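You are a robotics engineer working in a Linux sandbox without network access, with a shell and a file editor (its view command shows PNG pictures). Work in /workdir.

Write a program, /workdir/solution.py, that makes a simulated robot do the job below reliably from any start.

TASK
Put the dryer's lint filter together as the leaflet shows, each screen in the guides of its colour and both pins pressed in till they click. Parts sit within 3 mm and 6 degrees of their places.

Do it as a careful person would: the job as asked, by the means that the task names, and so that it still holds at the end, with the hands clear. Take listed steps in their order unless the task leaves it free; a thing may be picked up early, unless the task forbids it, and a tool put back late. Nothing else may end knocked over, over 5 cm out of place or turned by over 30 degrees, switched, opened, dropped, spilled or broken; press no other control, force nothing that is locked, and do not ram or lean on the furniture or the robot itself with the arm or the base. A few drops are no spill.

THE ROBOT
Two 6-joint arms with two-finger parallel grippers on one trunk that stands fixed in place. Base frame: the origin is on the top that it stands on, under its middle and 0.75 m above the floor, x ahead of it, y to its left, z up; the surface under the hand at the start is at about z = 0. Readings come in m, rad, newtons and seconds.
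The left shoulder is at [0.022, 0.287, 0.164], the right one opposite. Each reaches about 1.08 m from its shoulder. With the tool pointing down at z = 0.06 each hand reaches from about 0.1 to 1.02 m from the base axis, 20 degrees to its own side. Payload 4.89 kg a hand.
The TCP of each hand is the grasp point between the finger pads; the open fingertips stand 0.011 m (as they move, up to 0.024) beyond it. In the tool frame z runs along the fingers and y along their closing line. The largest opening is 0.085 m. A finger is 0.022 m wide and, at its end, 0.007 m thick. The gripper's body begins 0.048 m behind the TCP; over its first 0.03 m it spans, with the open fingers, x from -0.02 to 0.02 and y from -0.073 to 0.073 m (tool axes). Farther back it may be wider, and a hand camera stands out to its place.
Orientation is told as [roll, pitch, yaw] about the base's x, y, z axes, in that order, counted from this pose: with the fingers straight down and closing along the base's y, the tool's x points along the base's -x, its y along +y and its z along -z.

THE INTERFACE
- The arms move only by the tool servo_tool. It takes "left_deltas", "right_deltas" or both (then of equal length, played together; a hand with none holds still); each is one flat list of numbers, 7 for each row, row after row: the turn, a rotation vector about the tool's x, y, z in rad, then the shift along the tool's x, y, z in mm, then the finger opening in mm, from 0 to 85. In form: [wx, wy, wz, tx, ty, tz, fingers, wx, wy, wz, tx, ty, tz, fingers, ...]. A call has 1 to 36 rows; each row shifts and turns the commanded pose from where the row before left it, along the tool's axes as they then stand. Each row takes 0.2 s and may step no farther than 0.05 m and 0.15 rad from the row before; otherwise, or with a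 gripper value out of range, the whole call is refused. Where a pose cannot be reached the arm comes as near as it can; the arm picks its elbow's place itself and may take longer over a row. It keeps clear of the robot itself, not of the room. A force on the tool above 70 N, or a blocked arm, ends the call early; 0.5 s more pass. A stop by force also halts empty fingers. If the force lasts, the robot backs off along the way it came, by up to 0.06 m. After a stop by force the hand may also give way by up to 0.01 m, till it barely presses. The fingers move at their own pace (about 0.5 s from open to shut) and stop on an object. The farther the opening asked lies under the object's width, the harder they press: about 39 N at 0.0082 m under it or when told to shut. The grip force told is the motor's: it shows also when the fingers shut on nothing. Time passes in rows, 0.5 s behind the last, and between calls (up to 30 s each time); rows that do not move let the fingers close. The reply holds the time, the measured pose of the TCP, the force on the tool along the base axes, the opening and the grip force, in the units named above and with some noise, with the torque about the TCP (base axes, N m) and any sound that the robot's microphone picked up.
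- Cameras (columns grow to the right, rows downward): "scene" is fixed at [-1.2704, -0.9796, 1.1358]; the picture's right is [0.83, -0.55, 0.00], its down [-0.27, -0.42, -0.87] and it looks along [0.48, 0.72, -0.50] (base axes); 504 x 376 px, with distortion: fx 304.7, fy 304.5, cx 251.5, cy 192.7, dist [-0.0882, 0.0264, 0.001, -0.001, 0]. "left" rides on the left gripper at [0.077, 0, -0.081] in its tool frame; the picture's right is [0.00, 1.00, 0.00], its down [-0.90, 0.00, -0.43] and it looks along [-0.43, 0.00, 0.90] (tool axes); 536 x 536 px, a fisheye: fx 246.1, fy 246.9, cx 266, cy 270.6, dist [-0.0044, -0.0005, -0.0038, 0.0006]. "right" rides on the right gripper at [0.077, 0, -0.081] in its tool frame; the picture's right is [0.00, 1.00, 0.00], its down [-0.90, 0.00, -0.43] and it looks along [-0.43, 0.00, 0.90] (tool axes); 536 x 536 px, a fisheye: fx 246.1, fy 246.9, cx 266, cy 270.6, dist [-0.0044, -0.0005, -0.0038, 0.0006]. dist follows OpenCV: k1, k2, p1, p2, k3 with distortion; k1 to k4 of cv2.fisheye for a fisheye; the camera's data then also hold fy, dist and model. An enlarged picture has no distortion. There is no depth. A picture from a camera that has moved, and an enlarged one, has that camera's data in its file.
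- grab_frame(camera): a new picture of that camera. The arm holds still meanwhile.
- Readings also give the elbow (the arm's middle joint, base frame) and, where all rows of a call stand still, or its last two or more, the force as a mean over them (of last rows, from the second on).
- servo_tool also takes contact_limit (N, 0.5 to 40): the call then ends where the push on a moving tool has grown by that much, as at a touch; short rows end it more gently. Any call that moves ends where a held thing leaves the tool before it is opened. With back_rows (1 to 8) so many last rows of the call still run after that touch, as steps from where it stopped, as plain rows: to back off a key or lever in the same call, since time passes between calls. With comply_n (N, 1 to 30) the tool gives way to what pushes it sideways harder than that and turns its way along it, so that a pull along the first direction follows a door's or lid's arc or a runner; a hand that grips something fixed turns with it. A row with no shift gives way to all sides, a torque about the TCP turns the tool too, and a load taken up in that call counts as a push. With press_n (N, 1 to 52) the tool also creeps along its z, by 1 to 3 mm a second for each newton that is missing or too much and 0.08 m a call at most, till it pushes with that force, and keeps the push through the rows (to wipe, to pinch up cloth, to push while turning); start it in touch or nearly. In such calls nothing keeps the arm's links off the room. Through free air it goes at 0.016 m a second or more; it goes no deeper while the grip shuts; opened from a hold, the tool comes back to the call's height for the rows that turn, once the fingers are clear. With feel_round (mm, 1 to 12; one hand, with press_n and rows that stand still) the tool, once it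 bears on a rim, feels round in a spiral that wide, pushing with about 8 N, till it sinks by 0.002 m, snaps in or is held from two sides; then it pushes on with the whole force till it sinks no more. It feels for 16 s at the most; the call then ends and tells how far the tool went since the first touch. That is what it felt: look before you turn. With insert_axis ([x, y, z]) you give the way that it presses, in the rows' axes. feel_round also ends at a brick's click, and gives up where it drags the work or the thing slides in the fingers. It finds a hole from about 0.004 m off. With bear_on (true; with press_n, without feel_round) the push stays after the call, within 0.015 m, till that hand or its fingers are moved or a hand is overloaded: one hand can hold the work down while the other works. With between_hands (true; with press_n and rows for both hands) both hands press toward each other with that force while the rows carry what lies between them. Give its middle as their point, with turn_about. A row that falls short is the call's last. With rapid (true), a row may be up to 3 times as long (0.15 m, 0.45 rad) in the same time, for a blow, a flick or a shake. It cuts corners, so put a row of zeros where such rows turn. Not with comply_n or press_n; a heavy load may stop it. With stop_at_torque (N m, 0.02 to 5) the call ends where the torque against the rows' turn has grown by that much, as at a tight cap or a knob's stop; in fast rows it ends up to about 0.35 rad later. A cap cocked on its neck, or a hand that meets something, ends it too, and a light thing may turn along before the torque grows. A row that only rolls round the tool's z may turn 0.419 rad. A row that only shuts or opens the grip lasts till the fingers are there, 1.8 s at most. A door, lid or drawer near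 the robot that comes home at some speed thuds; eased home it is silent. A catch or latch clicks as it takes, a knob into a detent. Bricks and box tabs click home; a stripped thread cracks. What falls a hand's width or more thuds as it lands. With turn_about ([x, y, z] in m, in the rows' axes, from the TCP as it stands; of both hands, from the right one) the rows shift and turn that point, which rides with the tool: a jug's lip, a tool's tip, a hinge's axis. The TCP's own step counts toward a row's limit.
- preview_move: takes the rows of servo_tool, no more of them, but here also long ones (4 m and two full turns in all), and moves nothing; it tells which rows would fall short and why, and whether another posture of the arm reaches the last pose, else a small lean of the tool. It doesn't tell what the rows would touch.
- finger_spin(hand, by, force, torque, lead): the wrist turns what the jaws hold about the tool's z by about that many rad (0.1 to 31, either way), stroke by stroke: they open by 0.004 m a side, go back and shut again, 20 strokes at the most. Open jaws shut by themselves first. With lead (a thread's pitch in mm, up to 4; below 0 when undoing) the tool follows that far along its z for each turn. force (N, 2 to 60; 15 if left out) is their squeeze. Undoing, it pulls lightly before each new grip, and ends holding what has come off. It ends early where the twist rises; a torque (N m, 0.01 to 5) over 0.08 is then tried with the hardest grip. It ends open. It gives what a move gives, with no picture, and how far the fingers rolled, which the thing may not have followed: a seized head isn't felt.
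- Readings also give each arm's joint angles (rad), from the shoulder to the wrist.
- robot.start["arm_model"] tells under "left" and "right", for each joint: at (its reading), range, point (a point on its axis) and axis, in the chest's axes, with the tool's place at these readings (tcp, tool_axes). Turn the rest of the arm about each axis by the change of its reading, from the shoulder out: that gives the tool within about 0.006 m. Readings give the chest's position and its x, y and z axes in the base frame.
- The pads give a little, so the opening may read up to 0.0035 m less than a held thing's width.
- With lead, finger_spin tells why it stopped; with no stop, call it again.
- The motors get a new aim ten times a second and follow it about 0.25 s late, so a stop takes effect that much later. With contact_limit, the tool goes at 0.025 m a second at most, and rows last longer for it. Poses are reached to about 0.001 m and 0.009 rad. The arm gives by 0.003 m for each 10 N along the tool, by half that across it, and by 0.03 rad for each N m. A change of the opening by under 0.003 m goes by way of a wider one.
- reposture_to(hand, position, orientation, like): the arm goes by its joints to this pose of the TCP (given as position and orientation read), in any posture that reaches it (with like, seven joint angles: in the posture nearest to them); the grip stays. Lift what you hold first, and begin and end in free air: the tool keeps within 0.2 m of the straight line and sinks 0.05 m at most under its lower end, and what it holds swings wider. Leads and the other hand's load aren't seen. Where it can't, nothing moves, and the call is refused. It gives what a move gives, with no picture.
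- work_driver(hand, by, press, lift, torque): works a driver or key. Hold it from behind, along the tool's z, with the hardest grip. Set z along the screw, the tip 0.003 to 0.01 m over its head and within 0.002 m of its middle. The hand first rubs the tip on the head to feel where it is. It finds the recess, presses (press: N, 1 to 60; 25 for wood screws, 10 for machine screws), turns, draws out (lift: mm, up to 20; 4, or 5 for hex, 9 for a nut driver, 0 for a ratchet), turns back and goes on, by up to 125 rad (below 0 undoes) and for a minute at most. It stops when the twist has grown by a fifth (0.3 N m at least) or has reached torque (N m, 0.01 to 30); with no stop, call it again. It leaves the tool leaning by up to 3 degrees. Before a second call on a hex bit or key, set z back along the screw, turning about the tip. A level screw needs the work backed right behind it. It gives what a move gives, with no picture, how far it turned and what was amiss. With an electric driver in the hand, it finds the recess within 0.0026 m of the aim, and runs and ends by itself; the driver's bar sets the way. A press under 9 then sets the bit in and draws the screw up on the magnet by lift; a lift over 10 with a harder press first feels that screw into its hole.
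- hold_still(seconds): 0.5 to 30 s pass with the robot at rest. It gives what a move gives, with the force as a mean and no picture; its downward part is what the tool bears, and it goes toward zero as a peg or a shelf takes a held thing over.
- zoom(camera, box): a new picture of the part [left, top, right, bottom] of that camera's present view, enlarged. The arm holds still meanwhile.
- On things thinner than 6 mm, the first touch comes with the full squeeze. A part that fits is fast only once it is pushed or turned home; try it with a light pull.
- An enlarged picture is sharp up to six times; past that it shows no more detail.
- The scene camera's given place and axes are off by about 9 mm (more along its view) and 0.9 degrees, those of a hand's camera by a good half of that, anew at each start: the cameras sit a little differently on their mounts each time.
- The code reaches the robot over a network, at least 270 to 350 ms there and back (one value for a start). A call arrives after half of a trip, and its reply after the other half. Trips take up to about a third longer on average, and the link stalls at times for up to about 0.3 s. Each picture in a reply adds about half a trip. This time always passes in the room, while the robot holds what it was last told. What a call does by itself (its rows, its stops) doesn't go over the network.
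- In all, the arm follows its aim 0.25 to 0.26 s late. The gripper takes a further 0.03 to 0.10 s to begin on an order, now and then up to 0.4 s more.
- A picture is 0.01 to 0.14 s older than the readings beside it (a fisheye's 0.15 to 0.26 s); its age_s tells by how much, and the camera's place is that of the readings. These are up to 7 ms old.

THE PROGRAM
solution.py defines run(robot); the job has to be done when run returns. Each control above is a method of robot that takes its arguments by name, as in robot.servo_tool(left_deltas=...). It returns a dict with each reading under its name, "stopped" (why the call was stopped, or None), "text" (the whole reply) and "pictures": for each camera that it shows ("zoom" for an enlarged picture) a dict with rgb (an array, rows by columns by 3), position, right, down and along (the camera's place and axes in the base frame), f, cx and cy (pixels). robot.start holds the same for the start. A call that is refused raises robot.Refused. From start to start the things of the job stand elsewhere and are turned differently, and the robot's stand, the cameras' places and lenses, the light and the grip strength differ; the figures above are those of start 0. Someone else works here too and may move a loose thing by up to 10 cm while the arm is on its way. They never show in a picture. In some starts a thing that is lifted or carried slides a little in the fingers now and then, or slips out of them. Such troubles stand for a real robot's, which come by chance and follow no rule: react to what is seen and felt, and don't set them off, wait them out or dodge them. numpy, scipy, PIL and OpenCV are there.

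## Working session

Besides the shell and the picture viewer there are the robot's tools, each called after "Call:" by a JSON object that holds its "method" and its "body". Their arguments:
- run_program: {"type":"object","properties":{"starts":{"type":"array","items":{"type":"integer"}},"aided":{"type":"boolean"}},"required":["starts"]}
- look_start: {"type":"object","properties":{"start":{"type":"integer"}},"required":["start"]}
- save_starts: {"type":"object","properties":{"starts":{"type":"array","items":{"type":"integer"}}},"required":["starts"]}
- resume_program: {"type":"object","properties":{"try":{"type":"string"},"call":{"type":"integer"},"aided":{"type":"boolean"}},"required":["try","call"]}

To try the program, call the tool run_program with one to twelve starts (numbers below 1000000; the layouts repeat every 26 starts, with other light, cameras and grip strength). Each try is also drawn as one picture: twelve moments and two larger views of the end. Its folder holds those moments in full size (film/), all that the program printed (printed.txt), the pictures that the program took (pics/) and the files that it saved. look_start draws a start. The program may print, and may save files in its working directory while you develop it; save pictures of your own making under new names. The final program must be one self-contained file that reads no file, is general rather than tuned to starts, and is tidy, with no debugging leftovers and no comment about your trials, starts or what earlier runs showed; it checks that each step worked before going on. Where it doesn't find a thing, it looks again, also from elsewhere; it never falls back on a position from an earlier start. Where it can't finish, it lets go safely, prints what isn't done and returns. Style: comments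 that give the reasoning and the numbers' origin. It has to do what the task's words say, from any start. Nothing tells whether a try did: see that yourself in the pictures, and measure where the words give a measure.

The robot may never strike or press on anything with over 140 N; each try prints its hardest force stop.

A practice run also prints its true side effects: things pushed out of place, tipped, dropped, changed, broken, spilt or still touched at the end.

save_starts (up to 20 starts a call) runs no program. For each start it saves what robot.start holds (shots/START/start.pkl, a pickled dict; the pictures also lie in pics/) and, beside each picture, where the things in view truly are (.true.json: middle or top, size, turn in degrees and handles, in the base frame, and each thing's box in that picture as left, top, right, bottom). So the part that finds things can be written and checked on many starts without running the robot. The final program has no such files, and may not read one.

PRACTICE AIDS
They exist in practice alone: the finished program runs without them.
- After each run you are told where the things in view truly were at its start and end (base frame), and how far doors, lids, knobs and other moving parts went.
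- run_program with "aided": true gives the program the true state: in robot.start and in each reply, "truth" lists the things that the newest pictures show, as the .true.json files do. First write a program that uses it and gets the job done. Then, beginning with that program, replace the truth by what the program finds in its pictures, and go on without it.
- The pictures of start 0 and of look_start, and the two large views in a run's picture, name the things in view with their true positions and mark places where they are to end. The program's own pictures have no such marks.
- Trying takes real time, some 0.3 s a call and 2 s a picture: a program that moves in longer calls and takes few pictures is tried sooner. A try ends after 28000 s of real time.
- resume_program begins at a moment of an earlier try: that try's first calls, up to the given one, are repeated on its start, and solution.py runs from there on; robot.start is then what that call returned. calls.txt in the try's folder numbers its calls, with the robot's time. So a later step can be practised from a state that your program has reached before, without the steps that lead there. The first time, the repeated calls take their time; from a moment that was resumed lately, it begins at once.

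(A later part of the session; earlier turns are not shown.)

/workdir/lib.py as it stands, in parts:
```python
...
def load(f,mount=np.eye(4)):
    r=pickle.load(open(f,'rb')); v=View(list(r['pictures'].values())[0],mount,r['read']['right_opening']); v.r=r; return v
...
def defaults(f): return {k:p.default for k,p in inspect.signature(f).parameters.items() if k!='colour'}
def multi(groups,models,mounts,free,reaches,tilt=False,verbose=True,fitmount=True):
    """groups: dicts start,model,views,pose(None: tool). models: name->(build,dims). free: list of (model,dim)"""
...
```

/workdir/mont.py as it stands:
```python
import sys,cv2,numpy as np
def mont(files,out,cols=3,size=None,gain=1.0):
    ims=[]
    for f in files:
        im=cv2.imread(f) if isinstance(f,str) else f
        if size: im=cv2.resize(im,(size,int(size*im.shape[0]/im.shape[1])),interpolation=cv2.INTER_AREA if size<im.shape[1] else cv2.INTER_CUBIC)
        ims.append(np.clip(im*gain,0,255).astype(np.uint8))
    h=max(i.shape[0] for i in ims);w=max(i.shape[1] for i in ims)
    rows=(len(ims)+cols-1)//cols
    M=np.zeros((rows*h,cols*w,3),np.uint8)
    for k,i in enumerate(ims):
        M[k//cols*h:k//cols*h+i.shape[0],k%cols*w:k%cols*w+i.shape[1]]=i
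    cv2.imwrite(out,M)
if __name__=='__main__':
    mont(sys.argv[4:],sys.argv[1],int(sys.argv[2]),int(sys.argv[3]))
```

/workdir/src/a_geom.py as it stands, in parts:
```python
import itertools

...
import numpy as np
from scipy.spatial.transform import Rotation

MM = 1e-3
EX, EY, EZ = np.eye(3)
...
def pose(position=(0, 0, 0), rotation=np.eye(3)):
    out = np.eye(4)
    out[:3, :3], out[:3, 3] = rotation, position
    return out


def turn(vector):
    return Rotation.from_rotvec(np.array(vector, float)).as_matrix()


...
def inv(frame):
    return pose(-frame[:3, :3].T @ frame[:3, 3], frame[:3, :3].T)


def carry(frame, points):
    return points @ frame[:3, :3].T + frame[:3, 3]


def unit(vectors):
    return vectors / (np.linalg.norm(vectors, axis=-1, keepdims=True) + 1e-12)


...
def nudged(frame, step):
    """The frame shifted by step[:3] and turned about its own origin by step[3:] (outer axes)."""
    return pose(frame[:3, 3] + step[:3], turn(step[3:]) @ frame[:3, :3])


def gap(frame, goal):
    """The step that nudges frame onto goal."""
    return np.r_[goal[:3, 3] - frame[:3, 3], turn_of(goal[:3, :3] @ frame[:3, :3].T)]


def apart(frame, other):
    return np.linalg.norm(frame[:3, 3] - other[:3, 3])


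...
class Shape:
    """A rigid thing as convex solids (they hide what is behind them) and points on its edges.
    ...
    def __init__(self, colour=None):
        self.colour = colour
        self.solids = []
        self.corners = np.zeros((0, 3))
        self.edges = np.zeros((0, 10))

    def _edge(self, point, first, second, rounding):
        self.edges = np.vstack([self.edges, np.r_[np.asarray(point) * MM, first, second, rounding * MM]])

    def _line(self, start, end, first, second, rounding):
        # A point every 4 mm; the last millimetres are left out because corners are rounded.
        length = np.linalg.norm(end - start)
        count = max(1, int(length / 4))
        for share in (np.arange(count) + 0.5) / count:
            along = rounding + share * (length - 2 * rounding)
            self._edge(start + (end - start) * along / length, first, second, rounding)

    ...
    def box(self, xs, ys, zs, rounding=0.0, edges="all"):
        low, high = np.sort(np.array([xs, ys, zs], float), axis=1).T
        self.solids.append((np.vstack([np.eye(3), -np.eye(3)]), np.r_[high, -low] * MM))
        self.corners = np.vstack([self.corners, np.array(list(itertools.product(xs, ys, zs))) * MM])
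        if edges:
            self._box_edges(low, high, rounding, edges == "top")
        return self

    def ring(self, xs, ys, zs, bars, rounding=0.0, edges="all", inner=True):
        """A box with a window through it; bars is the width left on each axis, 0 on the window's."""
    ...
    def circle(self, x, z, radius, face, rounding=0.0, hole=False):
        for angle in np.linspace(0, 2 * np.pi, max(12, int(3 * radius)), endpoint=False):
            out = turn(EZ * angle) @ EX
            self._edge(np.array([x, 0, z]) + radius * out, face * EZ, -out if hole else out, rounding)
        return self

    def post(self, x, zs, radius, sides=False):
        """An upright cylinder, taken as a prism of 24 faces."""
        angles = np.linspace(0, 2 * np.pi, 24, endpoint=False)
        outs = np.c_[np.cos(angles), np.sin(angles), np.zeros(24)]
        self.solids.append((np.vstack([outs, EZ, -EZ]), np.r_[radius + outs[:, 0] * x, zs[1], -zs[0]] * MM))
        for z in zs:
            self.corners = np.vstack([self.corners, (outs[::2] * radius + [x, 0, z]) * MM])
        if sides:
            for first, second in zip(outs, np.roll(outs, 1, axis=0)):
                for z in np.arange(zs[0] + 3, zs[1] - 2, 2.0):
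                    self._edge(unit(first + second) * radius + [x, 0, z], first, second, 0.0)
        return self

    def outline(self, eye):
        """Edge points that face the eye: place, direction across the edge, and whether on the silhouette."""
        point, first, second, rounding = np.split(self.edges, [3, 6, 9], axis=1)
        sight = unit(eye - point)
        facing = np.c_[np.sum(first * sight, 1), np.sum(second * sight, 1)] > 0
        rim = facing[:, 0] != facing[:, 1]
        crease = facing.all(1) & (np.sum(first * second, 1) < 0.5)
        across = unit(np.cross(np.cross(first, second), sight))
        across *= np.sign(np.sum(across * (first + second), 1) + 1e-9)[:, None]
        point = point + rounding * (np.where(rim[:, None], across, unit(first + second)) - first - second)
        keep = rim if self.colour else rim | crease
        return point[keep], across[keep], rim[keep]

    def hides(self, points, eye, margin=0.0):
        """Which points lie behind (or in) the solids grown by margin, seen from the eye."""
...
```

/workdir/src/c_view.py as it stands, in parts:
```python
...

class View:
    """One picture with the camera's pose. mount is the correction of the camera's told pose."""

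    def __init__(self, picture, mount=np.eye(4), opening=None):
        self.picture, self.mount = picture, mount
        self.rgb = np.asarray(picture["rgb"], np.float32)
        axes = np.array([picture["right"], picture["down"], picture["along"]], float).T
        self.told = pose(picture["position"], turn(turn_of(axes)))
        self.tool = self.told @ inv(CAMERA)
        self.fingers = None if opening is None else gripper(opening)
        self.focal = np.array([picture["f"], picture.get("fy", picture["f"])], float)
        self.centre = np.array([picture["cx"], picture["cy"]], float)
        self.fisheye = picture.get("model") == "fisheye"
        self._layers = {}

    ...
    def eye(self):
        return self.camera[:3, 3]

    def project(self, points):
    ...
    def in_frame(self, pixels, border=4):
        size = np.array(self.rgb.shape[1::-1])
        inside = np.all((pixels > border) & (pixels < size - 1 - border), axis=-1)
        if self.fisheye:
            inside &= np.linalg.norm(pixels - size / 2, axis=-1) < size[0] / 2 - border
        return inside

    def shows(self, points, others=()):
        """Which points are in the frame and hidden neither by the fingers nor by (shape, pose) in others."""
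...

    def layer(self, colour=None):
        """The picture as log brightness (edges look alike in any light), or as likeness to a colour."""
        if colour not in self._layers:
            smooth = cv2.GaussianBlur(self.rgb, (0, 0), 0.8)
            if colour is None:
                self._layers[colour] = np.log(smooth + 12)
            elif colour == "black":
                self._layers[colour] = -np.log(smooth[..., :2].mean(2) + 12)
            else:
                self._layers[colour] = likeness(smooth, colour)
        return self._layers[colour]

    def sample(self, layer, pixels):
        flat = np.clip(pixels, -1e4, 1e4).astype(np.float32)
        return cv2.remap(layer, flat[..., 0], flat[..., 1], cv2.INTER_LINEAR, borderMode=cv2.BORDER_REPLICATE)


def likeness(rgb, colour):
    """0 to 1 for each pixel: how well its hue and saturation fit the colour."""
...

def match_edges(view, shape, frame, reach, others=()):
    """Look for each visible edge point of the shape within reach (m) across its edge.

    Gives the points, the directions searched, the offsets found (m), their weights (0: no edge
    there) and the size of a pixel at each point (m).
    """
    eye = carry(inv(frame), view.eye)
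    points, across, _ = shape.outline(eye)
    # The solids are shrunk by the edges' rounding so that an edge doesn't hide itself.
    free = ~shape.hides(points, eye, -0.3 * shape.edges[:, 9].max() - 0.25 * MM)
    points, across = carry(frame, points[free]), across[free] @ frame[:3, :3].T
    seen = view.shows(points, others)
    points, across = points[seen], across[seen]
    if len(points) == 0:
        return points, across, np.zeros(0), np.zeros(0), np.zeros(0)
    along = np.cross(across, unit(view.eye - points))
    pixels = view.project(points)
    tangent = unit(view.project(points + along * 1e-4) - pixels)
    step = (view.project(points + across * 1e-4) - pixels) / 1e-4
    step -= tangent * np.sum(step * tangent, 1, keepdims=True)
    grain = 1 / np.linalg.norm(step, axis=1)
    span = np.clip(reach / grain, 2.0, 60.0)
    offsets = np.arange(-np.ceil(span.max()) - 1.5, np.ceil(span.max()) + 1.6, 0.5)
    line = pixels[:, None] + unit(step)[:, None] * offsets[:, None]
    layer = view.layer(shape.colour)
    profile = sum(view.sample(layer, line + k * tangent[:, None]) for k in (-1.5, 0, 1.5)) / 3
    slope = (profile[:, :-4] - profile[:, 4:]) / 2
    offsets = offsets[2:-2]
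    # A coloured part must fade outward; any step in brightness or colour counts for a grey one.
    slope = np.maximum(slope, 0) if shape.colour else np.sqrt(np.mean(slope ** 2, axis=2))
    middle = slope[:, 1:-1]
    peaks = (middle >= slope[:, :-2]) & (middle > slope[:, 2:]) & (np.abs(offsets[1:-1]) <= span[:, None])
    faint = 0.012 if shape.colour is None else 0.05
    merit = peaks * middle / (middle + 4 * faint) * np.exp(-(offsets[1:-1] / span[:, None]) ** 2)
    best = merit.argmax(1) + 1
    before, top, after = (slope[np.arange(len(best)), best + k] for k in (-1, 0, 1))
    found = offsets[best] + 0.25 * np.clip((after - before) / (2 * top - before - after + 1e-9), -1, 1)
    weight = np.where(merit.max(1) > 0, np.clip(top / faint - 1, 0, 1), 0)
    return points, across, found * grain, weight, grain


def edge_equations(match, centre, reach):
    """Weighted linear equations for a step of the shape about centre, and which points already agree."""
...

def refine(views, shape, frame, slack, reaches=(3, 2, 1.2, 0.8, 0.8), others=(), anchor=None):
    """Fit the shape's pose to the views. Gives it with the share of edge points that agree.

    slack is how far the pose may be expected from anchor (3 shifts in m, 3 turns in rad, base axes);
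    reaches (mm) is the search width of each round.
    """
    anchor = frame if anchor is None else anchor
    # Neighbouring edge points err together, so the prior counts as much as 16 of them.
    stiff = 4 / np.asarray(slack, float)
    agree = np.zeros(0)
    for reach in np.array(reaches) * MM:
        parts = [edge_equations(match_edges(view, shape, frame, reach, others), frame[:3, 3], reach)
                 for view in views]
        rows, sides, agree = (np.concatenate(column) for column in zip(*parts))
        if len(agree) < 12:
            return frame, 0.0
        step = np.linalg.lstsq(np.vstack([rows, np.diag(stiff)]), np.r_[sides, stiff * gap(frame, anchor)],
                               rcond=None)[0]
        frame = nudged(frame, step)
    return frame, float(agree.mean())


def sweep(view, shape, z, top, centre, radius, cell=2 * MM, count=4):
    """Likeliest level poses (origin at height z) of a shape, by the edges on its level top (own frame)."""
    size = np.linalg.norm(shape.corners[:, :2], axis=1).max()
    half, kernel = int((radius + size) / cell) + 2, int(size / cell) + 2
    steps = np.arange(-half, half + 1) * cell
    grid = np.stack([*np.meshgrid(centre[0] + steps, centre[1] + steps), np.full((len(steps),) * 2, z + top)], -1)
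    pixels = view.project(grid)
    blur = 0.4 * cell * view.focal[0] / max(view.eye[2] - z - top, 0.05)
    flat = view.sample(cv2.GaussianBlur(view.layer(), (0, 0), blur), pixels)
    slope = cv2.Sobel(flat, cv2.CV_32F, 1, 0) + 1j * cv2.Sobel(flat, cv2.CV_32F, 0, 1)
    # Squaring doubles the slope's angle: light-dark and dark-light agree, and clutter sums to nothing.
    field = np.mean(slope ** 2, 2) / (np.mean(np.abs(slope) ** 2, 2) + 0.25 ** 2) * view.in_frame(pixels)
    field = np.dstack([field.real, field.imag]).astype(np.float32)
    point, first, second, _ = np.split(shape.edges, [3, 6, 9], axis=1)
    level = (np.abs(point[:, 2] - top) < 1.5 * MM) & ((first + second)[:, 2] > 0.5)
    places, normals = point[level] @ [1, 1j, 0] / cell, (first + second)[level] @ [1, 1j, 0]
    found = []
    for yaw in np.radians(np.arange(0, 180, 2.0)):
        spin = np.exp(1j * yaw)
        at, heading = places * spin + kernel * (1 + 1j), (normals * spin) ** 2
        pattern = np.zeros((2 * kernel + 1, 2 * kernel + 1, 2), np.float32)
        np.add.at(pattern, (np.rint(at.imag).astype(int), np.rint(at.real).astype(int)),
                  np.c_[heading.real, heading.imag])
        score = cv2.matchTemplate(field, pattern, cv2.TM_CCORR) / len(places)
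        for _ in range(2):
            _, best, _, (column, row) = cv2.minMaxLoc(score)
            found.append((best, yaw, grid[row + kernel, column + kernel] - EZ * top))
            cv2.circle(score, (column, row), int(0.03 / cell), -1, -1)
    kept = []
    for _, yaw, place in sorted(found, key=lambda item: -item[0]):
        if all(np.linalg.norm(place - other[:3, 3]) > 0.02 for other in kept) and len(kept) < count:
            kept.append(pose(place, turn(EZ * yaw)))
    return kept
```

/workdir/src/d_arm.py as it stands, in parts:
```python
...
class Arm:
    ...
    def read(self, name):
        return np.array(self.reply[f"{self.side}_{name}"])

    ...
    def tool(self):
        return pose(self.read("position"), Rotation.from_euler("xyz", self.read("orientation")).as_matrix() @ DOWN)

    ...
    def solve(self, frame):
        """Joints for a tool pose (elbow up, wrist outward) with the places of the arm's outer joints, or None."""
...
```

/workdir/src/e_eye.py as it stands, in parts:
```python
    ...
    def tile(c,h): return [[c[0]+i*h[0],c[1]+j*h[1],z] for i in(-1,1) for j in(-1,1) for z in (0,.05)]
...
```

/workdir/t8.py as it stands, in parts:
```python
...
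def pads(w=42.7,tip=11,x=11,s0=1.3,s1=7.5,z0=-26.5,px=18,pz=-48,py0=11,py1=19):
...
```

```bash
cd /workdir && python3 - <<'E'
import pickle,glob,numpy as np
for s in sorted(int(f.split('/')[1]) for f in glob.glob('shots/*/start.pkl')):
    r=pickle.load(open(f'shots/{s}/start.pkl','rb'))
    print(s,s%26,np.round(r['left_joint angles'],2).tolist(),np.round(r['left_position'],2).tolist(),np.round(r['right_joint angles'],1).tolist())
print(r['arm_model']['left']['range'])
E
cat > t12.py <<'E'
from lib import *
ims=[]
for f in ('s0','s1','t0'):
    v=load(f'runs/005_start18/{f}.pkl'); ims.append((255*(v.rgb[...,::-1]/255)**.6).astype('u1'))
for f in ('L3','L4','L9'):
    v=load(f'runs/005_start18/{f}.pkl'); ims.append((255*(v.rgb[::-1,::-1,::-1]/255)**.6).astype('u1'))
mont(ims,'v/a.png',3)
E
python3 t12.py
```

```text
0 0 [0.28, -0.42, 0.0, 1.93, 1.51, 1.57, 0.28] [0.33, 0.2, 0.33] [0.3, 0.2, 0.0, 1.6, 1.7, 1.6, 0.3]
1 1 [0.03, -0.67, 0.0, 2.0, 1.32, 1.57, 0.03] [0.27, 0.28, 0.35] [0.5, 0.2, 0.0, 1.5, 1.7, 1.6, 0.5]
2 2 [0.34, -0.34, 0.0, 1.83, 1.48, 1.57, 0.34] [0.34, 0.18, 0.36] [0.3, 0.2, 0.0, 1.5, 1.6, 1.6, 0.3]
3 3 [-0.88, 0.0, 0.0, 1.76, 1.76, 1.57, -0.88] [0.47, 0.71, 0.27] [0.3, 0.1, 0.0, 1.4, 1.5, 1.6, 0.3]
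4 4 [0.24, -0.45, 0.0, 1.88, 1.43, 1.57, 0.24] [0.32, 0.22, 0.36] [0.2, 0.2, 0.0, 1.4, 1.6, 1.6, 0.2]
5 5 [0.1, -0.61, 0.0, 1.95, 1.35, 1.57, 0.1] [0.29, 0.26, 0.36] [0.4, 0.3, 0.0, 1.3, 1.6, 1.6, 0.4]
6 6 [0.16, -0.57, 0.0, 2.16, 1.6, 1.57, 0.16] [0.3, 0.25, 0.27] [0.5, 0.3, 0.0, 1.2, 1.5, 1.6, 0.5]
7 7 [0.14, -0.58, 0.0, 2.03, 1.45, 1.57, 0.14] [0.3, 0.25, 0.32] [0.3, 0.2, 0.0, 1.6, 1.8, 1.6, 0.3]
8 8 [0.36, -0.31, 0.0, 1.98, 1.67, 1.57, 0.36] [0.35, 0.17, 0.29] [0.4, 0.0, 0.0, 1.5, 1.5, 1.6, 0.4]
9 9 [-0.88, 0.0, 0.0, 1.76, 1.76, 1.57, -0.88] [0.47, 0.71, 0.27] [0.3, 0.1, 0.0, 1.6, 1.7, 1.6, 0.3]
10 10 [0.23, -0.47, 0.0, 2.0, 1.52, 1.57, 0.23] [0.32, 0.22, 0.32] [0.1, 0.3, 0.0, 1.5, 1.7, 1.6, 0.1]
11 11 [0.37, -0.3, 0.0, 1.97, 1.67, 1.57, 0.37] [0.35, 0.16, 0.29] [0.2, 0.1, 0.0, 1.5, 1.6, 1.6, 0.2]
12 12 [0.39, 0.2, 0.0, 1.31, 4.65, -1.57, -2.76] [0.36, 0.15, 0.36] [0.3, 0.1, 0.0, 1.6, 1.7, 1.6, 0.3]
13 13 [0.18, -0.53, 0.0, 1.99, 1.46, 1.57, 0.18] [0.31, 0.24, 0.33] [0.4, 0.3, 0.0, 1.4, 1.7, 1.6, 0.4]
14 14 [0.18, -0.53, 0.0, 2.17, 1.64, 1.57, 0.18] [0.31, 0.24, 0.26] [0.5, 0.4, 0.0, 1.2, 1.6, 1.6, 0.5]
15 15 [-0.05, -0.79, 0.0, 2.17, 1.39, 1.57, -0.05] [0.25, 0.3, 0.29] [0.4, 0.3, 0.0, 1.4, 1.7, 1.6, 0.4]
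16 16 [0.22, -0.48, 0.0, 1.9, 1.42, 1.57, 0.22] [0.32, 0.23, 0.36] [0.4, 0.2, 0.0, 1.4, 1.7, 1.6, 0.4]
17 17 [0.16, -0.54, 0.0, 1.92, 1.38, 1.57, 0.16] [0.3, 0.24, 0.36] [0.4, 0.2, 0.0, 1.3, 1.5, 1.6, 0.4]
18 18 [0.36, -0.32, 0.0, 1.96, 1.64, 1.57, 0.36] [0.35, 0.17, 0.3] [0.2, 0.0, 0.0, 1.5, 1.5, 1.6, 0.2]
19 19 [-0.13, -0.52, 0.0, 1.91, 1.39, 1.57, -0.13] [0.35, 0.32, 0.36] [0.5, 0.1, 0.0, 1.7, 1.8, 1.6, 0.5]
20 20 [0.32, -0.36, 0.0, 1.92, 1.56, 1.57, 0.32] [0.34, 0.18, 0.32] [0.3, 0.1, 0.0, 1.6, 1.8, 1.6, 0.3]
21 21 [0.3, -0.39, 0.0, 2.01, 1.62, 1.57, 0.3] [0.34, 0.2, 0.29] [0.3, 0.1, 0.0, 1.5, 1.6, 1.6, 0.3]
22 22 [-0.88, 0.0, 0.0, 1.76, 1.76, 1.57, -0.88] [0.47, 0.71, 0.27] [0.2, 0.3, 0.0, 1.4, 1.7, 1.6, 0.2]
23 23 [0.21, -0.5, 0.0, 2.02, 1.52, 1.57, 0.21] [0.31, 0.23, 0.31] [0.4, 0.2, 0.0, 1.4, 1.7, 1.6, 0.4]
24 24 [-0.36, 0.14, 0.0, 1.61, 1.75, 1.57, -0.36] [0.62, 0.49, 0.27] [0.0, 0.3, 0.0, 1.5, 1.7, 1.6, 0.0]
25 25 [-0.16, -0.57, 0.0, 2.18, 1.61, 1.57, -0.16] [0.34, 0.33, 0.26] [0.4, 0.2, 0.0, 1.3, 1.5, 1.6, 0.4]
29 3 [-0.88, 0.0, 0.0, 1.76, 1.76, 1.57, -0.88] [0.47, 0.71, 0.27] [0.3, 0.1, 0.0, 1.6, 1.7, 1.6, 0.3]
38 12 [-2.07, -1.45, 0.0, 1.42, -0.03, 1.57, -2.07] [0.34, 0.19, 0.36] [0.2, 0.0, 0.0, 1.6, 1.7, 1.6, 0.2]
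41 15 [0.1, -0.63, 0.0, 2.22, 1.59, 1.57, 0.1] [0.29, 0.26, 0.26] [0.5, 0.3, 0.0, 1.3, 1.6, 1.6, 0.5]
45 19 [-0.13, -0.53, 0.0, 1.94, 1.42, 1.57, -0.13] [0.35, 0.32, 0.35] [0.6, 0.2, 0.0, 1.6, 1.8, 1.6, 0.6]
48 22 [-0.88, 0.0, 0.0, 1.76, 1.76, 1.57, -0.88] [0.47, 0.71, 0.27] [0.4, 0.2, 0.0, 1.4, 1.6, 1.6, 0.4]
50 24 [-0.36, 0.14, 0.0, 1.61, 1.75, 1.57, -0.36] [0.62, 0.49, 0.27] [0.0, 0.3, 0.0, 1.5, 1.7, 1.6, 0.0]
777 23 [0.14, -0.56, 0.0, 1.94, 1.37, 1.57, 0.14] [0.3, 0.25, 0.36] [0.4, 0.2, 0.0, 1.5, 1.7, 1.6, 0.4]
888 4 [0.27, -0.42, 0.0, 2.08, 1.66, 1.57, 0.27] [0.33, 0.21, 0.28] [0.3, 0.1, 0.0, 1.5, 1.6, 1.6, 0.3]
999 11 [0.23, -0.48, 0.0, 2.01, 1.53, 1.57, 0.23] [0.32, 0.22, 0.31] [0.2, 0.0, 0.0, 1.8, 1.8, 1.6, 0.2]
1012 24 [-0.36, 0.14, 0.0, 1.61, 1.75, 1.57, -0.36] [0.62, 0.49, 0.27] [0.0, 0.3, 0.0, 1.5, 1.7, 1.6, 0.0]
2024 22 [0.17, -0.55, 0.0, 2.15, 1.6, 1.57, 0.17] [0.3, 0.24, 0.27] [0.3, 0.1, 0.0, 1.6, 1.7, 1.6, 0.3]
3003 13 [0.12, -0.61, 0.0, 2.05, 1.44, 1.57, 0.12] [0.29, 0.26, 0.32] [0.5, 0.3, 0.0, 1.2, 1.6, 1.6, 0.5]
4015 11 [0.31, -0.37, 0.0, 1.83, 1.46, 1.57, 0.31] [0.34, 0.19, 0.36] [0.1, 0.2, 0.0, 1.5, 1.6, 1.6, 0.1]
5019 1 [-0.04, -0.78, 0.0, 2.18, 1.4, 1.57, -0.04] [0.25, 0.29, 0.29] [0.5, 0.3, 0.0, 1.3, 1.6, 1.6, 0.5]
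6022 16 [0.35, -0.32, 0.0, 1.8, 1.48, 1.57, 0.35] [0.35, 0.17, 0.36] [0.2, 0.0, 0.0, 1.6, 1.6, 1.6, 0.2]
12345 21 [0.28, -0.41, 0.0, 2.05, 1.64, 1.57, 0.28] [0.33, 0.2, 0.29] [0.4, 0.0, 0.0, 1.5, 1.6, 1.6, 0.4]
[[-2.96706, 2.96706], [-1.65806, 1.95477], [0.0, 0.0], [0.03491, 2.86234], [-1.15192, 4.76475], [-2.96706, 2.96706], [-3.05433, 3.05433]]
```

View /workdir/v/a.png

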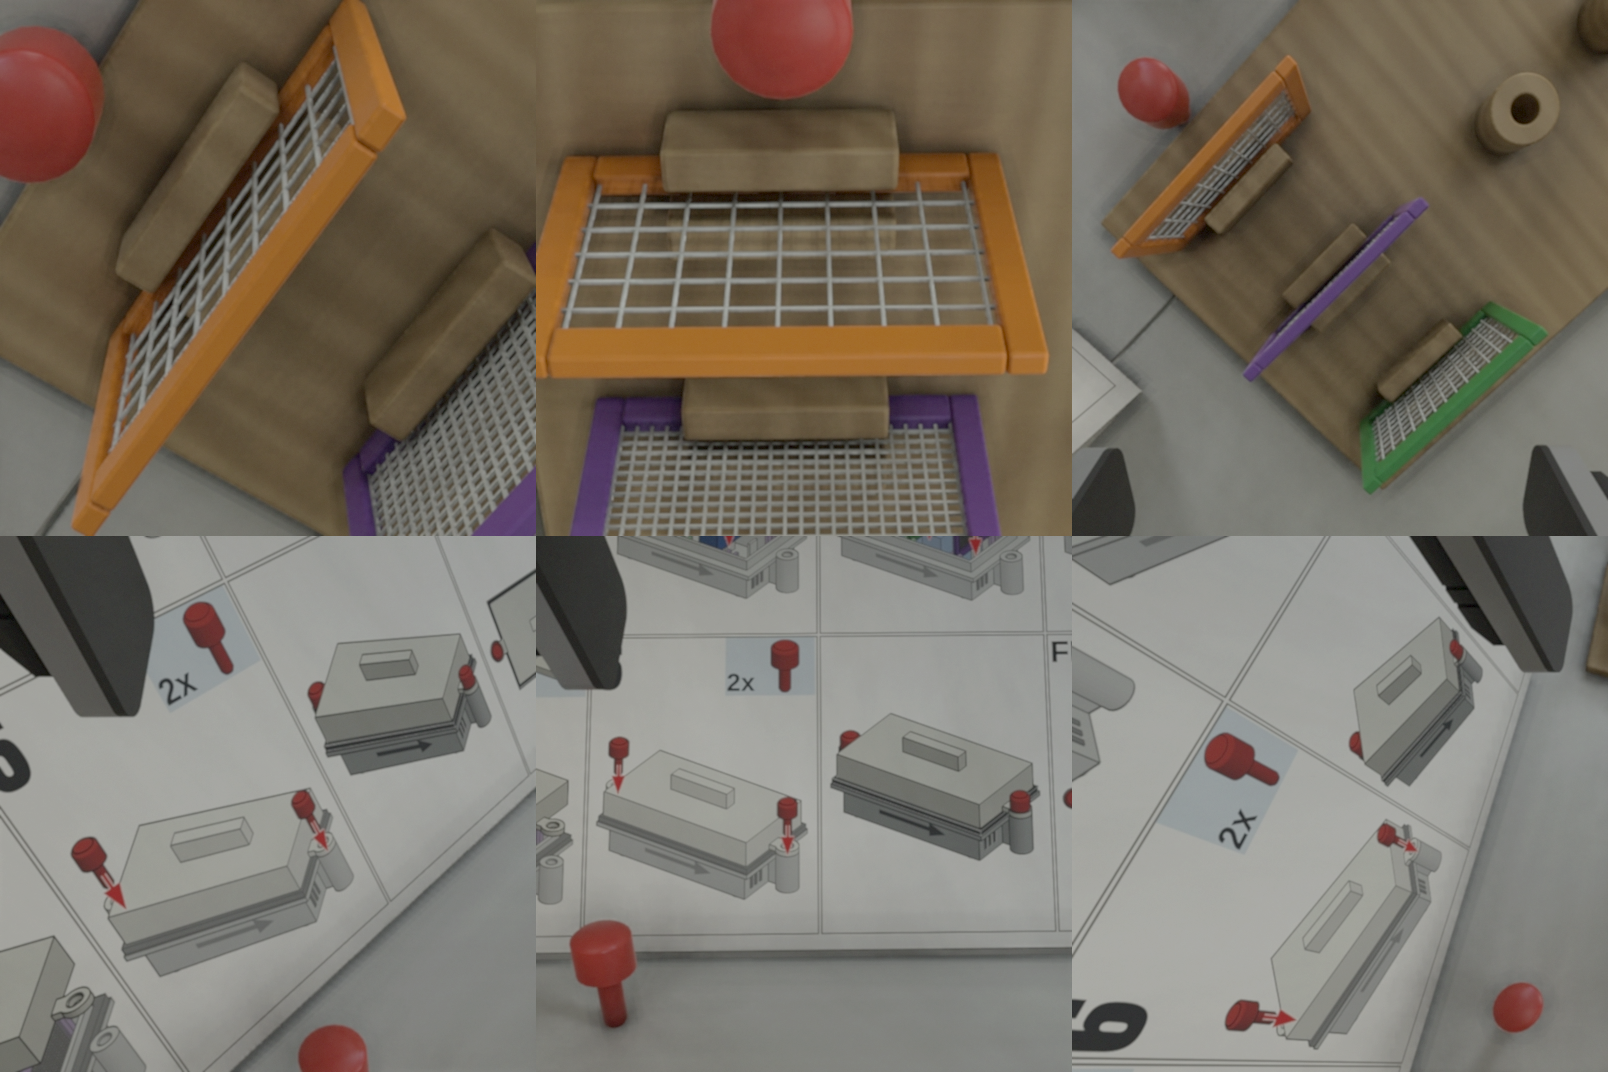

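```bash
cd /workdir && cp -r src src_old && cat > src/b_parts.py <<'E'
# ---------------------------------------------------------------- the hand and the parts
# Sizes are in mm. Those of the hand come from the robot's description, those of the parts and of
# the fingers' backs were measured on enlarged pictures.

DOWN = np.diag([-1.0, 1.0, -1.0])
CAMERA = pose([0.0774, 0, -0.0816], turn(EY * -np.radians(25.5)) @ turn(EZ * np.pi / 2))
MAX_OPENING = 0.085
MAX_ROWS = 36

# Hue, its spread (degrees) and least saturation. Orange is told from wood by its saturation.
COLOURS = {"blue": (215, 17, 0.5), "red": (358, 11, 0.5), "orange": (22, 8, 0.72),
           "green": (122, 32, 0.38), "purple": (272, 26, 0.36)}


def tip_reach(opening):
    """How far the fingertips stand beyond the TCP: they swing on 57 mm links, from 11 to 24 mm."""
    return np.sqrt(0.0572 ** 2 - (opening / 2 - 0.005) ** 2) - 0.0325


@functools.cache
def gripper(opening):
    half, tip = opening / 2 / MM, tip_reach(opening) / MM
    shape = Shape().box((-20, 20), (-73, 73), (-78, -48))
    for side in (-1, 1):
        for width, thick, first, last in ((11, 7.5, 0, 38), (7, 12, 7, 18), (7, 16, 18, 38), (19, 32, 38, 72)):
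            shape.box((-width, width), (side * half, side * (half + thick)), (tip - last, tip - first))
    return shape


def pad_edges():
    """What the camera sees of the wide open pads: far edge, tip, and the light stripe on the near side."""
    shape = Shape()
    for side in (-1, 1):
        flip, out = np.array([1, side, 1]), side * EY
        for start, end, first, second in (((-10.7, 42.8, -20), (-10.7, 42.8, 5), -EX, -out),
                                          ((-6, 42.8, 11.1), (6, 42.8, 11.1), EZ, -out),
                                          ((10.7, 44.5, -24), (10.7, 44.5, 6), EX, -out),
                                          ((10.7, 49.85, -24), (10.7, 49.85, 2), EX, out),
                                          ((10.7, 45, -26), (10.7, 49.3, -26), EX, -EZ)):
            for point in np.linspace(start, end, 10):
                shape.edge(point * flip, first, second)
    return shape


def housing_shape():
    """Origin under its middle, x from the orange guides to the purple ones."""
    shape = Shape().ring((-84, 84), (-44, 44), (0, 52), (4, 4, 0), 0.5, "top")
    shape.ring((-94, 94), (-54, 54), (36, 40), (10, 10, 0), 0.5, "top", inner=False)
    for end in (-1, 1):
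        shape.post(106 * end, (0, 46), 12).circle(106 * end, 46, 12, 1).circle(106 * end, 46, 4.6, 1, hole=True)
        for side in (-1, 1):
            for guide in (-60, 0, 60):
                shape.box((guide + 2.7 * side, guide + 6.6 * side), (34 * end, 41 * end), (4, 52), 0.7, "top")
            for bay in (-30, 30):
                shape.box((bay + 13 * side, bay + 16 * side), (16 * end, 30 * end), (4, 29), 0.7, "top")
    return shape


def cover_shape():
    shape = Shape().box((-89, 89), (-49, 49), (0, 29), 0.5).box((-35, 35), (-7, 7), (29, 47), 2.5, "top")
    for end in (-1, 1):
        shape.post(106 * end, (0, 6), 12).circle(106 * end, 6, 12, 1).circle(106 * end, 6, 5.4, 1, hole=True)
    return shape


def screen_shape(colour):
    return Shape(colour).ring((-2, 2), (-39, 39), (-31, 31), (0, 6, 10), 0.7)


PADS, HOUSING, COVER = pad_edges(), housing_shape(), cover_shape()
FOAM = Shape("blue").box((-12, 12), (-39, 39), (-30, 30), 2.5)
SEAL = Shape("black").ring((-92.5, 92.5), (-52.5, 52.5), (-3, 3), (7, 7, 0), 0.8)
PIN = (Shape("red").post(0, (-20, 4), 4, sides=True).post(0, (4, 19), 10.5, sides=True)
       .circle(0, -20, 4, -1, 1.5).circle(0, 4, 10.5, -1, 1).circle(0, 19, 10.5, 1, 2))


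E
python3 - <<'E'
s=open('/workdir/src/a_geom.py').read()
s=s.replace('import itertools','import functools\nimport itertools').replace('from scipy.spatial.transform','from scipy import ndimage\nfrom scipy.spatial import ConvexHull\nfrom scipy.spatial.transform')
s=s.replace('def _edge(self, point, first, second, rounding):','def edge(self, point, first, second, rounding=0.0):').replace('self._edge(','self.edge(').replace('first, second, 0.0)','first, second)')
open('/workdir/src/a_geom.py','w').write(s)
s=open('/workdir/src/c_view.py').read()
s=s.replace('''    def __init__(self, picture, mount=np.eye(4), opening=None):''','''    def __init__(self, picture, mount, opening=None):''')
s=s.replace('else gripper(opening)','else gripper(round(opening, 3))')
a=s.index('    def layer(self');b=s.index('    def sample(')
s=s[:a]+'''    def layer(self, colour=None):
        """The picture with its grain smoothed, or each pixel's likeness to a colour."""
        if colour not in self._layers:
            smooth = cv2.GaussianBlur(self.rgb, (0, 0), 0.8)
            if colour == "black":
                smooth = -np.log(smooth[..., :2].mean(2) + DARK)
            elif colour:
                smooth = likeness(smooth, colour)
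            self._layers[colour] = smooth
        return self._layers[colour]

'''+s[b:]
s=s.replace('''class View:''','''# Added to brightness before contrasts are taken, so that the grain of dark places isn't an edge.
DARK = 12


class View:''')
a=s.index('    # The solids are shrunk');b=s.index('    seen = view.shows(points, others)')
s=s[:a]+'''    # A coloured edge needs another colour behind it, so its line of sight is tested further on too.
    tested = eye + 2 * (points + across * 0.5 * MM - eye) if shape.colour else points
    # The solids are shrunk by the edges' rounding so that an edge doesn't hide itself.
    free = ~shape.hides(tested, eye, -0.3 * shape.edges[:, 9].max() - 0.25 * MM)
    points, across = carry(frame, points[free]), across[free] @ frame[:3, :3].T
'''+s[b:]
a=s.index('    offsets = np.arange(-np.ceil');b=s.index('    middle = slope[:, 1:-1]')
s=s[:a]+'''    offsets = np.arange(-np.ceil(span.max()) - 3, np.ceil(span.max()) + 3.1, 0.5)
    line = pixels[:, None] + unit(step)[:, None] * offsets[:, None]

    def profile(colour):
        return sum(view.sample(view.layer(colour), line + k * tangent[:, None]) for k in (-1.5, 0, 1.5)) / 3

    shade = profile(None)
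    shade /= shade.mean(1, keepdims=True) + DARK
    slope = np.sqrt(np.mean((shade[:, 3:-7] - shade[:, 7:-3]) ** 2, axis=2)) / 2
    if shape.colour:
        # Of a coloured part only those steps count across which its colour fades outward.
        tint = profile(shape.colour)
        slope *= np.clip(3 * (tint[:, :-10] - tint[:, 10:]) - 0.2, 0, 1)
    offsets = offsets[5:-5]
'''+s[b:]
s=s.replace('    faint = 0.012 if shape.colour is None else 0.05\n','    faint = 0.012 if shape.colour is None else 0.025\n')
a=s.index('def refine(');b=s.index('def sweep(')
s=s[:a]+'''def refine(views, shape, frame, slack, reaches=(3, 2, 1.2, 0.8, 0.8), others=(), pivot=None):
    """Fit the shape's pose to the views. Gives it with the share of edge points that agree.

    slack is how far the pose may be expected to change: 3 shifts (m) along and 3 turns (rad) about
    the axes of pivot, or else the base's axes through the shape. reaches (mm) is the search width
    of each round.
    """
    pivot = pose(frame[:3, 3]) if pivot is None else pivot
    # Neighbouring edge points err together, so the prior counts as much as 16 of them.
    stiff = 4 / np.asarray(slack, float)
    start, change, agree = inv(pivot) @ frame, np.eye(4), np.zeros(1)
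    for reach in np.array(reaches) * MM:
        parts = [edge_equations(match_edges(view, shape, frame, reach, others), (pivot @ change)[:3, 3], reach)
                 for view in views]
        rows, sides, agree = (np.concatenate(column) for column in zip(*parts))
        if len(agree) < 12:
            return frame, 0.0
        rows = np.vstack([rows @ np.kron(np.eye(2), pivot[:3, :3]), np.diag(stiff)])
        change = nudged(change, np.linalg.lstsq(rows, np.r_[sides, stiff * gap(change, np.eye(4))], rcond=None)[0])
        frame = pivot @ change @ start
    return frame, float(agree.mean())


def edge_field(rgb, faint):
    """Each pixel's edge as a complex number: up to 1 in size, at twice the angle of its slope.

    With the angle doubled, light-dark and dark-light agree, and clutter sums to nothing.
    """
    shade = np.log(rgb + DARK)
    slope = cv2.Sobel(shade, cv2.CV_32F, 1, 0) + 1j * cv2.Sobel(shade, cv2.CV_32F, 0, 1)
    return np.mean(slope ** 2, 2) / (np.mean(np.abs(slope) ** 2, 2) + faint ** 2)


def distinct(frames, distance, count):
    """The first count frames that lie at least distance from those before them."""
    kept = []
    for frame in frames:
        if len(kept) < count and all(apart(frame, other) > distance for other in kept):
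            kept.append(frame)
    return kept


'''+s[b:]
a=s.index('    flat = view.sample(cv2.Gauss');b=s.index('    field = np.dstack')
s=s[:a]+'''    field = edge_field(view.sample(cv2.GaussianBlur(view.layer(), (0, 0), blur), pixels), 0.25)
    field *= view.in_frame(pixels)
'''+s[b:]
a=s.index('            found.append((best, yaw')
s=s[:a]+'''            found.append((best, pose(grid[row + kernel, column + kernel] - EZ * top, turn(EZ * yaw))))
            cv2.circle(score, (column, row), int(0.03 / cell), -1, -1)
    return distinct([frame for _, frame in sorted(found, key=lambda item: -item[0])], 0.02, count)


def coloured_places(views, colour, centre, radius):
    """Clouds of points low over the counter that have the colour in two views or more, the surest first."""
    steps = np.arange(-radius, radius, 0.005)
    grid = np.stack(np.meshgrid(centre[0] + steps, centre[1] + steps, np.arange(0.003, 0.09, 0.008)), -1)
    votes = np.zeros(grid.shape[:3], int)
    for view in views:
        pixels = view.project(grid.reshape(len(steps), -1, 3))
        votes += ((view.sample(view.layer(colour), pixels) > 0.3) & view.in_frame(pixels)).reshape(votes.shape)
    labels, count = ndimage.label(ndimage.binary_dilation(votes >= 2))
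    clouds = [(labels == label) & (votes >= 2) for label in range(1, count + 1)]
    clouds.sort(key=lambda cloud: -np.sum(4.0 ** votes[cloud]))
    return [grid[cloud] for cloud in clouds[:7]]


def settle(views, shape, cloud, tries=120):
    """Poses at which a shape lies wholly on its colour in all views, with their misfit (0 to 1), best first.

    Many tries start in the cloud, on any face and at any heading. In each round the points of a try
    that fall beside the colour pull it toward the nearest pixel that has it.
    """
    random = np.random.default_rng(0)
    point, first, second, rounding = np.split(shape.edges[random.permutation(len(shape.edges))[:48]], [3, 6, 9], 1)
    marks = point - 0.4 * rounding * (first + second)
    places = cloud[random.integers(len(cloud), size=tries)]
    turns = (turn(EZ * random.uniform(0, 2 * np.pi, (tries, 1)))
             @ Rotation.create_group("O").as_matrix()[np.arange(tries) % 24])
    nearest = [ndimage.distance_transform_edt(view.layer(shape.colour) < 0.3, return_indices=True) for view in views]
    for reach in np.geomspace(0.03, 0.002, 18):
        arms = marks @ turns.transpose(0, 2, 1)
        places[:, 2] = np.maximum(places[:, 2], -arms[..., 2].min(1))
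        matrix = np.tile(np.diag([1, 1, 1] + [np.mean(marks ** 2)] * 3) * 0.3, (tries, 1, 1))
        sides, misfit = np.zeros((tries, 6, 1)), np.zeros(tries)
        for view, (distance, source) in zip(views, nearest):
            sight = places[:, None] + arms - view.eye
            pixels = np.clip(np.rint(view.project(view.eye + sight)), 0, len(distance) - 1).astype(int)
            at = pixels[..., 1], pixels[..., 0]
            ray = view.ray(np.stack([source[1][at], source[0][at]], -1))
            pull = (ray * np.sum(ray * sight, -1, keepdims=True) - sight) * (distance[at] > 0)[..., None]
            size = np.linalg.norm(pull, axis=-1, keepdims=True)
            rows = np.concatenate([unit(pull), np.cross(arms, unit(pull))], -1)
            trust = 1 / (1 + (size / reach) ** 2)
            matrix += rows.transpose(0, 2, 1) @ (rows * trust)
            sides += rows.transpose(0, 2, 1) @ (size * trust)
            misfit += (1 - trust.mean((1, 2))) / len(views)
        step = 1.3 * np.linalg.solve(matrix, sides)[..., 0]
        places, turns = places + step[:, :3], turn(step[:, 3:]) @ turns
    # Of poses that fit alike, one that rests on a face is the likelier.
    misfit += 0.1 * np.arccos(np.abs(turns[:, 2]).max(1).clip(0, 1))
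    return [(misfit[k], pose(places[k], turns[k])) for k in np.argsort(misfit)]


# ---------------------------------------------------------------- the hand camera's mount

def rough_mount(view):
    """The camera's shift on its mount, by trying all within 16 mm (thrice the told error) on the pads."""
    points, across, _ = PADS.outline(CAMERA[:3, 3])
    points, across = carry(view.tool, points), across @ view.tool[:3, :3].T
    tangent = unit(view.project(points + np.cross(across, view.eye - points) * MM) - view.project(points))
    field = edge_field(cv2.GaussianBlur(view.layer(), (0, 0), 2), 0.4)
    steps = np.arange(-16, 16.1, 0.8) * MM
    shifts = np.array(list(itertools.product(steps, steps, steps[::2])))
    pixels = np.rint(view.project(points - (shifts @ view.told[:3, :3].T)[:, None])).astype(int)
    found = field[tuple(np.clip(pixels, 0, len(field) - 1).T[::-1])].T * view.in_frame(pixels)
    return pose(shifts[np.argmax((found * (tangent @ [-1j, -1]) ** 2).real.sum(1))])


def fit_mount(mount, pad_views, housing_views):
    """Correct mount, which the views share, in place. housing_views pairs each view with a rough pose.

    The pads fix the camera's place on the hand, and the housing, standing level on the counter, its
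    slant. The housing's place is left free in each view, since it may be moved between them.
    """
    frames = [view.tool for view in pad_views] + [frame for _, frame in housing_views]
    views = pad_views + [view for view, _ in housing_views]
    stiff = 4 / np.array([0.006] * 3 + [0.01] * 3)
    for reach in (3, 2, 2, 1.5, 1.2, 1, 0.8, 0.8):
        system = [np.c_[np.diag(stiff), stiff * gap(mount, np.eye(4))]]
        for k, view in enumerate(views):
            shape, width = (PADS, 0.5 * reach * MM) if view in pad_views else (HOUSING, reach * MM)
            if shape is HOUSING:
                frames[k] = refine([view], shape, frames[k], LEVEL, [reach])[0]
            rows, sides, _ = edge_equations(match_edges(view, shape, frames[k], width), view.eye, width)
            block = np.c_[-rows @ np.kron(np.eye(2), view.told[:3, :3]), sides]
            if shape is HOUSING:
                free = rows[:, [0, 1, 5]]
                block -= free @ np.linalg.lstsq(free, block, rcond=None)[0]
            system.append(block)
        system = np.vstack(system)
        mount[:] = nudged(mount, np.linalg.lstsq(system[:, :6], system[:, 6], rcond=None)[0])


'''
s=s.replace('''def match_edges(''','''# Slack for refine: a thing known to stand level at its height, and one that may lie anyhow.
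LEVEL = (0.01, 0.01, 1e-6, 1e-5, 1e-5, 0.1)
LOOSE = (0.01, 0.01, 0.01, 0.15, 0.15, 0.15)


def match_edges(''')
open('/workdir/src/c_view.py','w').write(s)
E
cat > t13.py <<'E'
from lib import *
from t8 import pads
models={'pads':(pads,dict(defaults(pads),w=42.8,tip=11.1,x=10.7,s0=1.7,s1=7.05,z0=-26.0)),'housing':(lambda:HOUSING,{})}
M,_,P=pickle.load(open('mall.pkl','rb'));G=[]
S=(3,12,15,19,21,24)
for i,s in enumerate(S):
    F=[load(f'runs/006_start{s}/{n}.pkl') for n in('fingers','fingers2')]
    for v in F: v.fingers=None
    G.append(dict(start=s,model='pads',views=F,pose=None))
    G.append(dict(start=s,model='housing',views=[load(f'runs/006_start{s}/{n}.pkl') for n in 'h0 h1 h2 h3 tile1 fingers2'.split() if (s,n)!=(24,'h2')],pose=P[2*i+1]))
k=12
for s,d,sets in((6,'runs/004_start6',['h[012]*','h[3456]*']),(18,'runs/005_start18',['h?'])):
    v=load(d+'/g85z.pkl');v.fingers=None;G.append(dict(start=s,model='pads',views=[v],pose=None));k+=1
    for p in sets: G.append(dict(start=s,model='housing',views=[load(f) for f in sorted(glob.glob(f'{d}/{p}.pkl'))],pose=P[k]));k+=1
multi(G,models,M,[('pads',k) for k in('w','tip','x','s0','s1','z0')],(1,1,.8,.8,.6,.6))
pickle.dump((M,{k:v[1] for k,v in models.items()},[g['pose'] for g in G]),open('mall2.pkl','wb'))
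E
python3 t13.py
```

```text
Traceback (most recent call last):
  File "/workdir/t13.py", line 15, in <module>
    multi(G,models,M,[('pads',k) for k in('w','tip','x','s0','s1','z0')],(1,1,.8,.8,.6,.6))
    ~~~~~^^^^^^^^^^^^^^^^^^^^^^^^^^^^^^^^^^^^^^^^^^^^^^^^^^^^^^^^^^^^^^^^^^^^^^^^^^^^^^^^^^
  File "/workdir/lib.py", line 57, in multi
    sh={m:b(**d) for m,(b,d) in models.items()}
          ~^^^^^
  File "/workdir/t8.py", line 9, in pads
    L([-x,k*w,-20],[-x,k*w,5],-EX,-k*EY,12)
    ~^^^^^^^^^^^^^^^^^^^^^^^^^^^^^^^^^^^^^^
  File "/workdir/t8.py", line 8, in <lambda>
    L=lambda a,b,n1,n2,n:[s._edge(p,n1,n2,0) for p in np.linspace(a,b,n)]
                          ^^^^^^^
AttributeError: 'Shape' object has no attribute '_edge'. Did you mean: 'edge'?
```

```bash
cd /workdir && sed -i 's/s\._edge/s.edge/' t8.py && python3 t13.py
```

```text
rms 0.7000307074523383
3 pads [1. 1.] [ 0.0013 -0.0038  0.0056  0.005  -0.0048  0.0037]
3 housing [0.95 0.96 0.95 0.98 0.96 0.96] [ 0.2251 -0.0288 -0.      0.     -0.     -0.2487]
12 pads [1. 1.] [-0.0004 -0.0017  0.0013  0.0018  0.0028  0.0096]
12 housing [0.94 0.98 0.89 0.94 0.94 0.92] [ 0.3099 -0.0295  0.      0.      0.     -3.0049]
15 pads [1. 1.] [-0.0004 -0.0028  0.0043  0.0033 -0.0006  0.0016]
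15 housing [0.94 0.95 0.96 0.93 0.93 0.96] [ 0.2707  0.0048 -0.      0.      0.     -1.6894]
19 pads [1.   0.99] [ 0.0036  0.0006 -0.0046  0.0002  0.0026  0.0068]
19 housing [0.89 0.92 0.95 0.91 0.91 0.88] [ 0.2423 -0.019   0.      0.      0.     -2.8969]
21 pads [1. 1.] [ 0.0046 -0.0001 -0.0086  0.0003  0.0027  0.0048]
21 housing [0.96 0.97 0.93 0.93 0.89 0.93] [ 0.3199  0.0256  0.     -0.      0.     -2.6043]
24 pads [0.98 1.  ] [ 0.0002 -0.0031 -0.0028 -0.0017 -0.0032  0.0121]
24 housing [0.93 0.92 0.88 0.88 0.93] [ 0.2778 -0.3761 -0.      0.      0.     -0.8639]
6 pads [1.] [ 0.0016  0.0071  0.0089 -0.0007  0.0066 -0.005 ]
6 housing [0.93 0.93 0.96 0.99 0.88 0.91] [ 0.2901  0.0182 -0.      0.      0.     -1.5715]
6 housing [0.92 0.93 0.99 0.93 0.95 0.94 0.94 0.86 0.91 0.96] [ 0.3512  0.0082  0.     -0.     -0.     -1.6006]
18 pads [0.99] [ 0.0056 -0.0011  0.0028 -0.0071 -0.0084  0.0154]
18 housing [0.95 0.84 0.95 0.94 0.92 0.93] [ 0.2898  0.0182  0.      0.      0.     -1.5778]
pads w=42.70, tip=11.22, x=10.73, s0=1.85, s1=7.01, z0=-25.91
housing 
```

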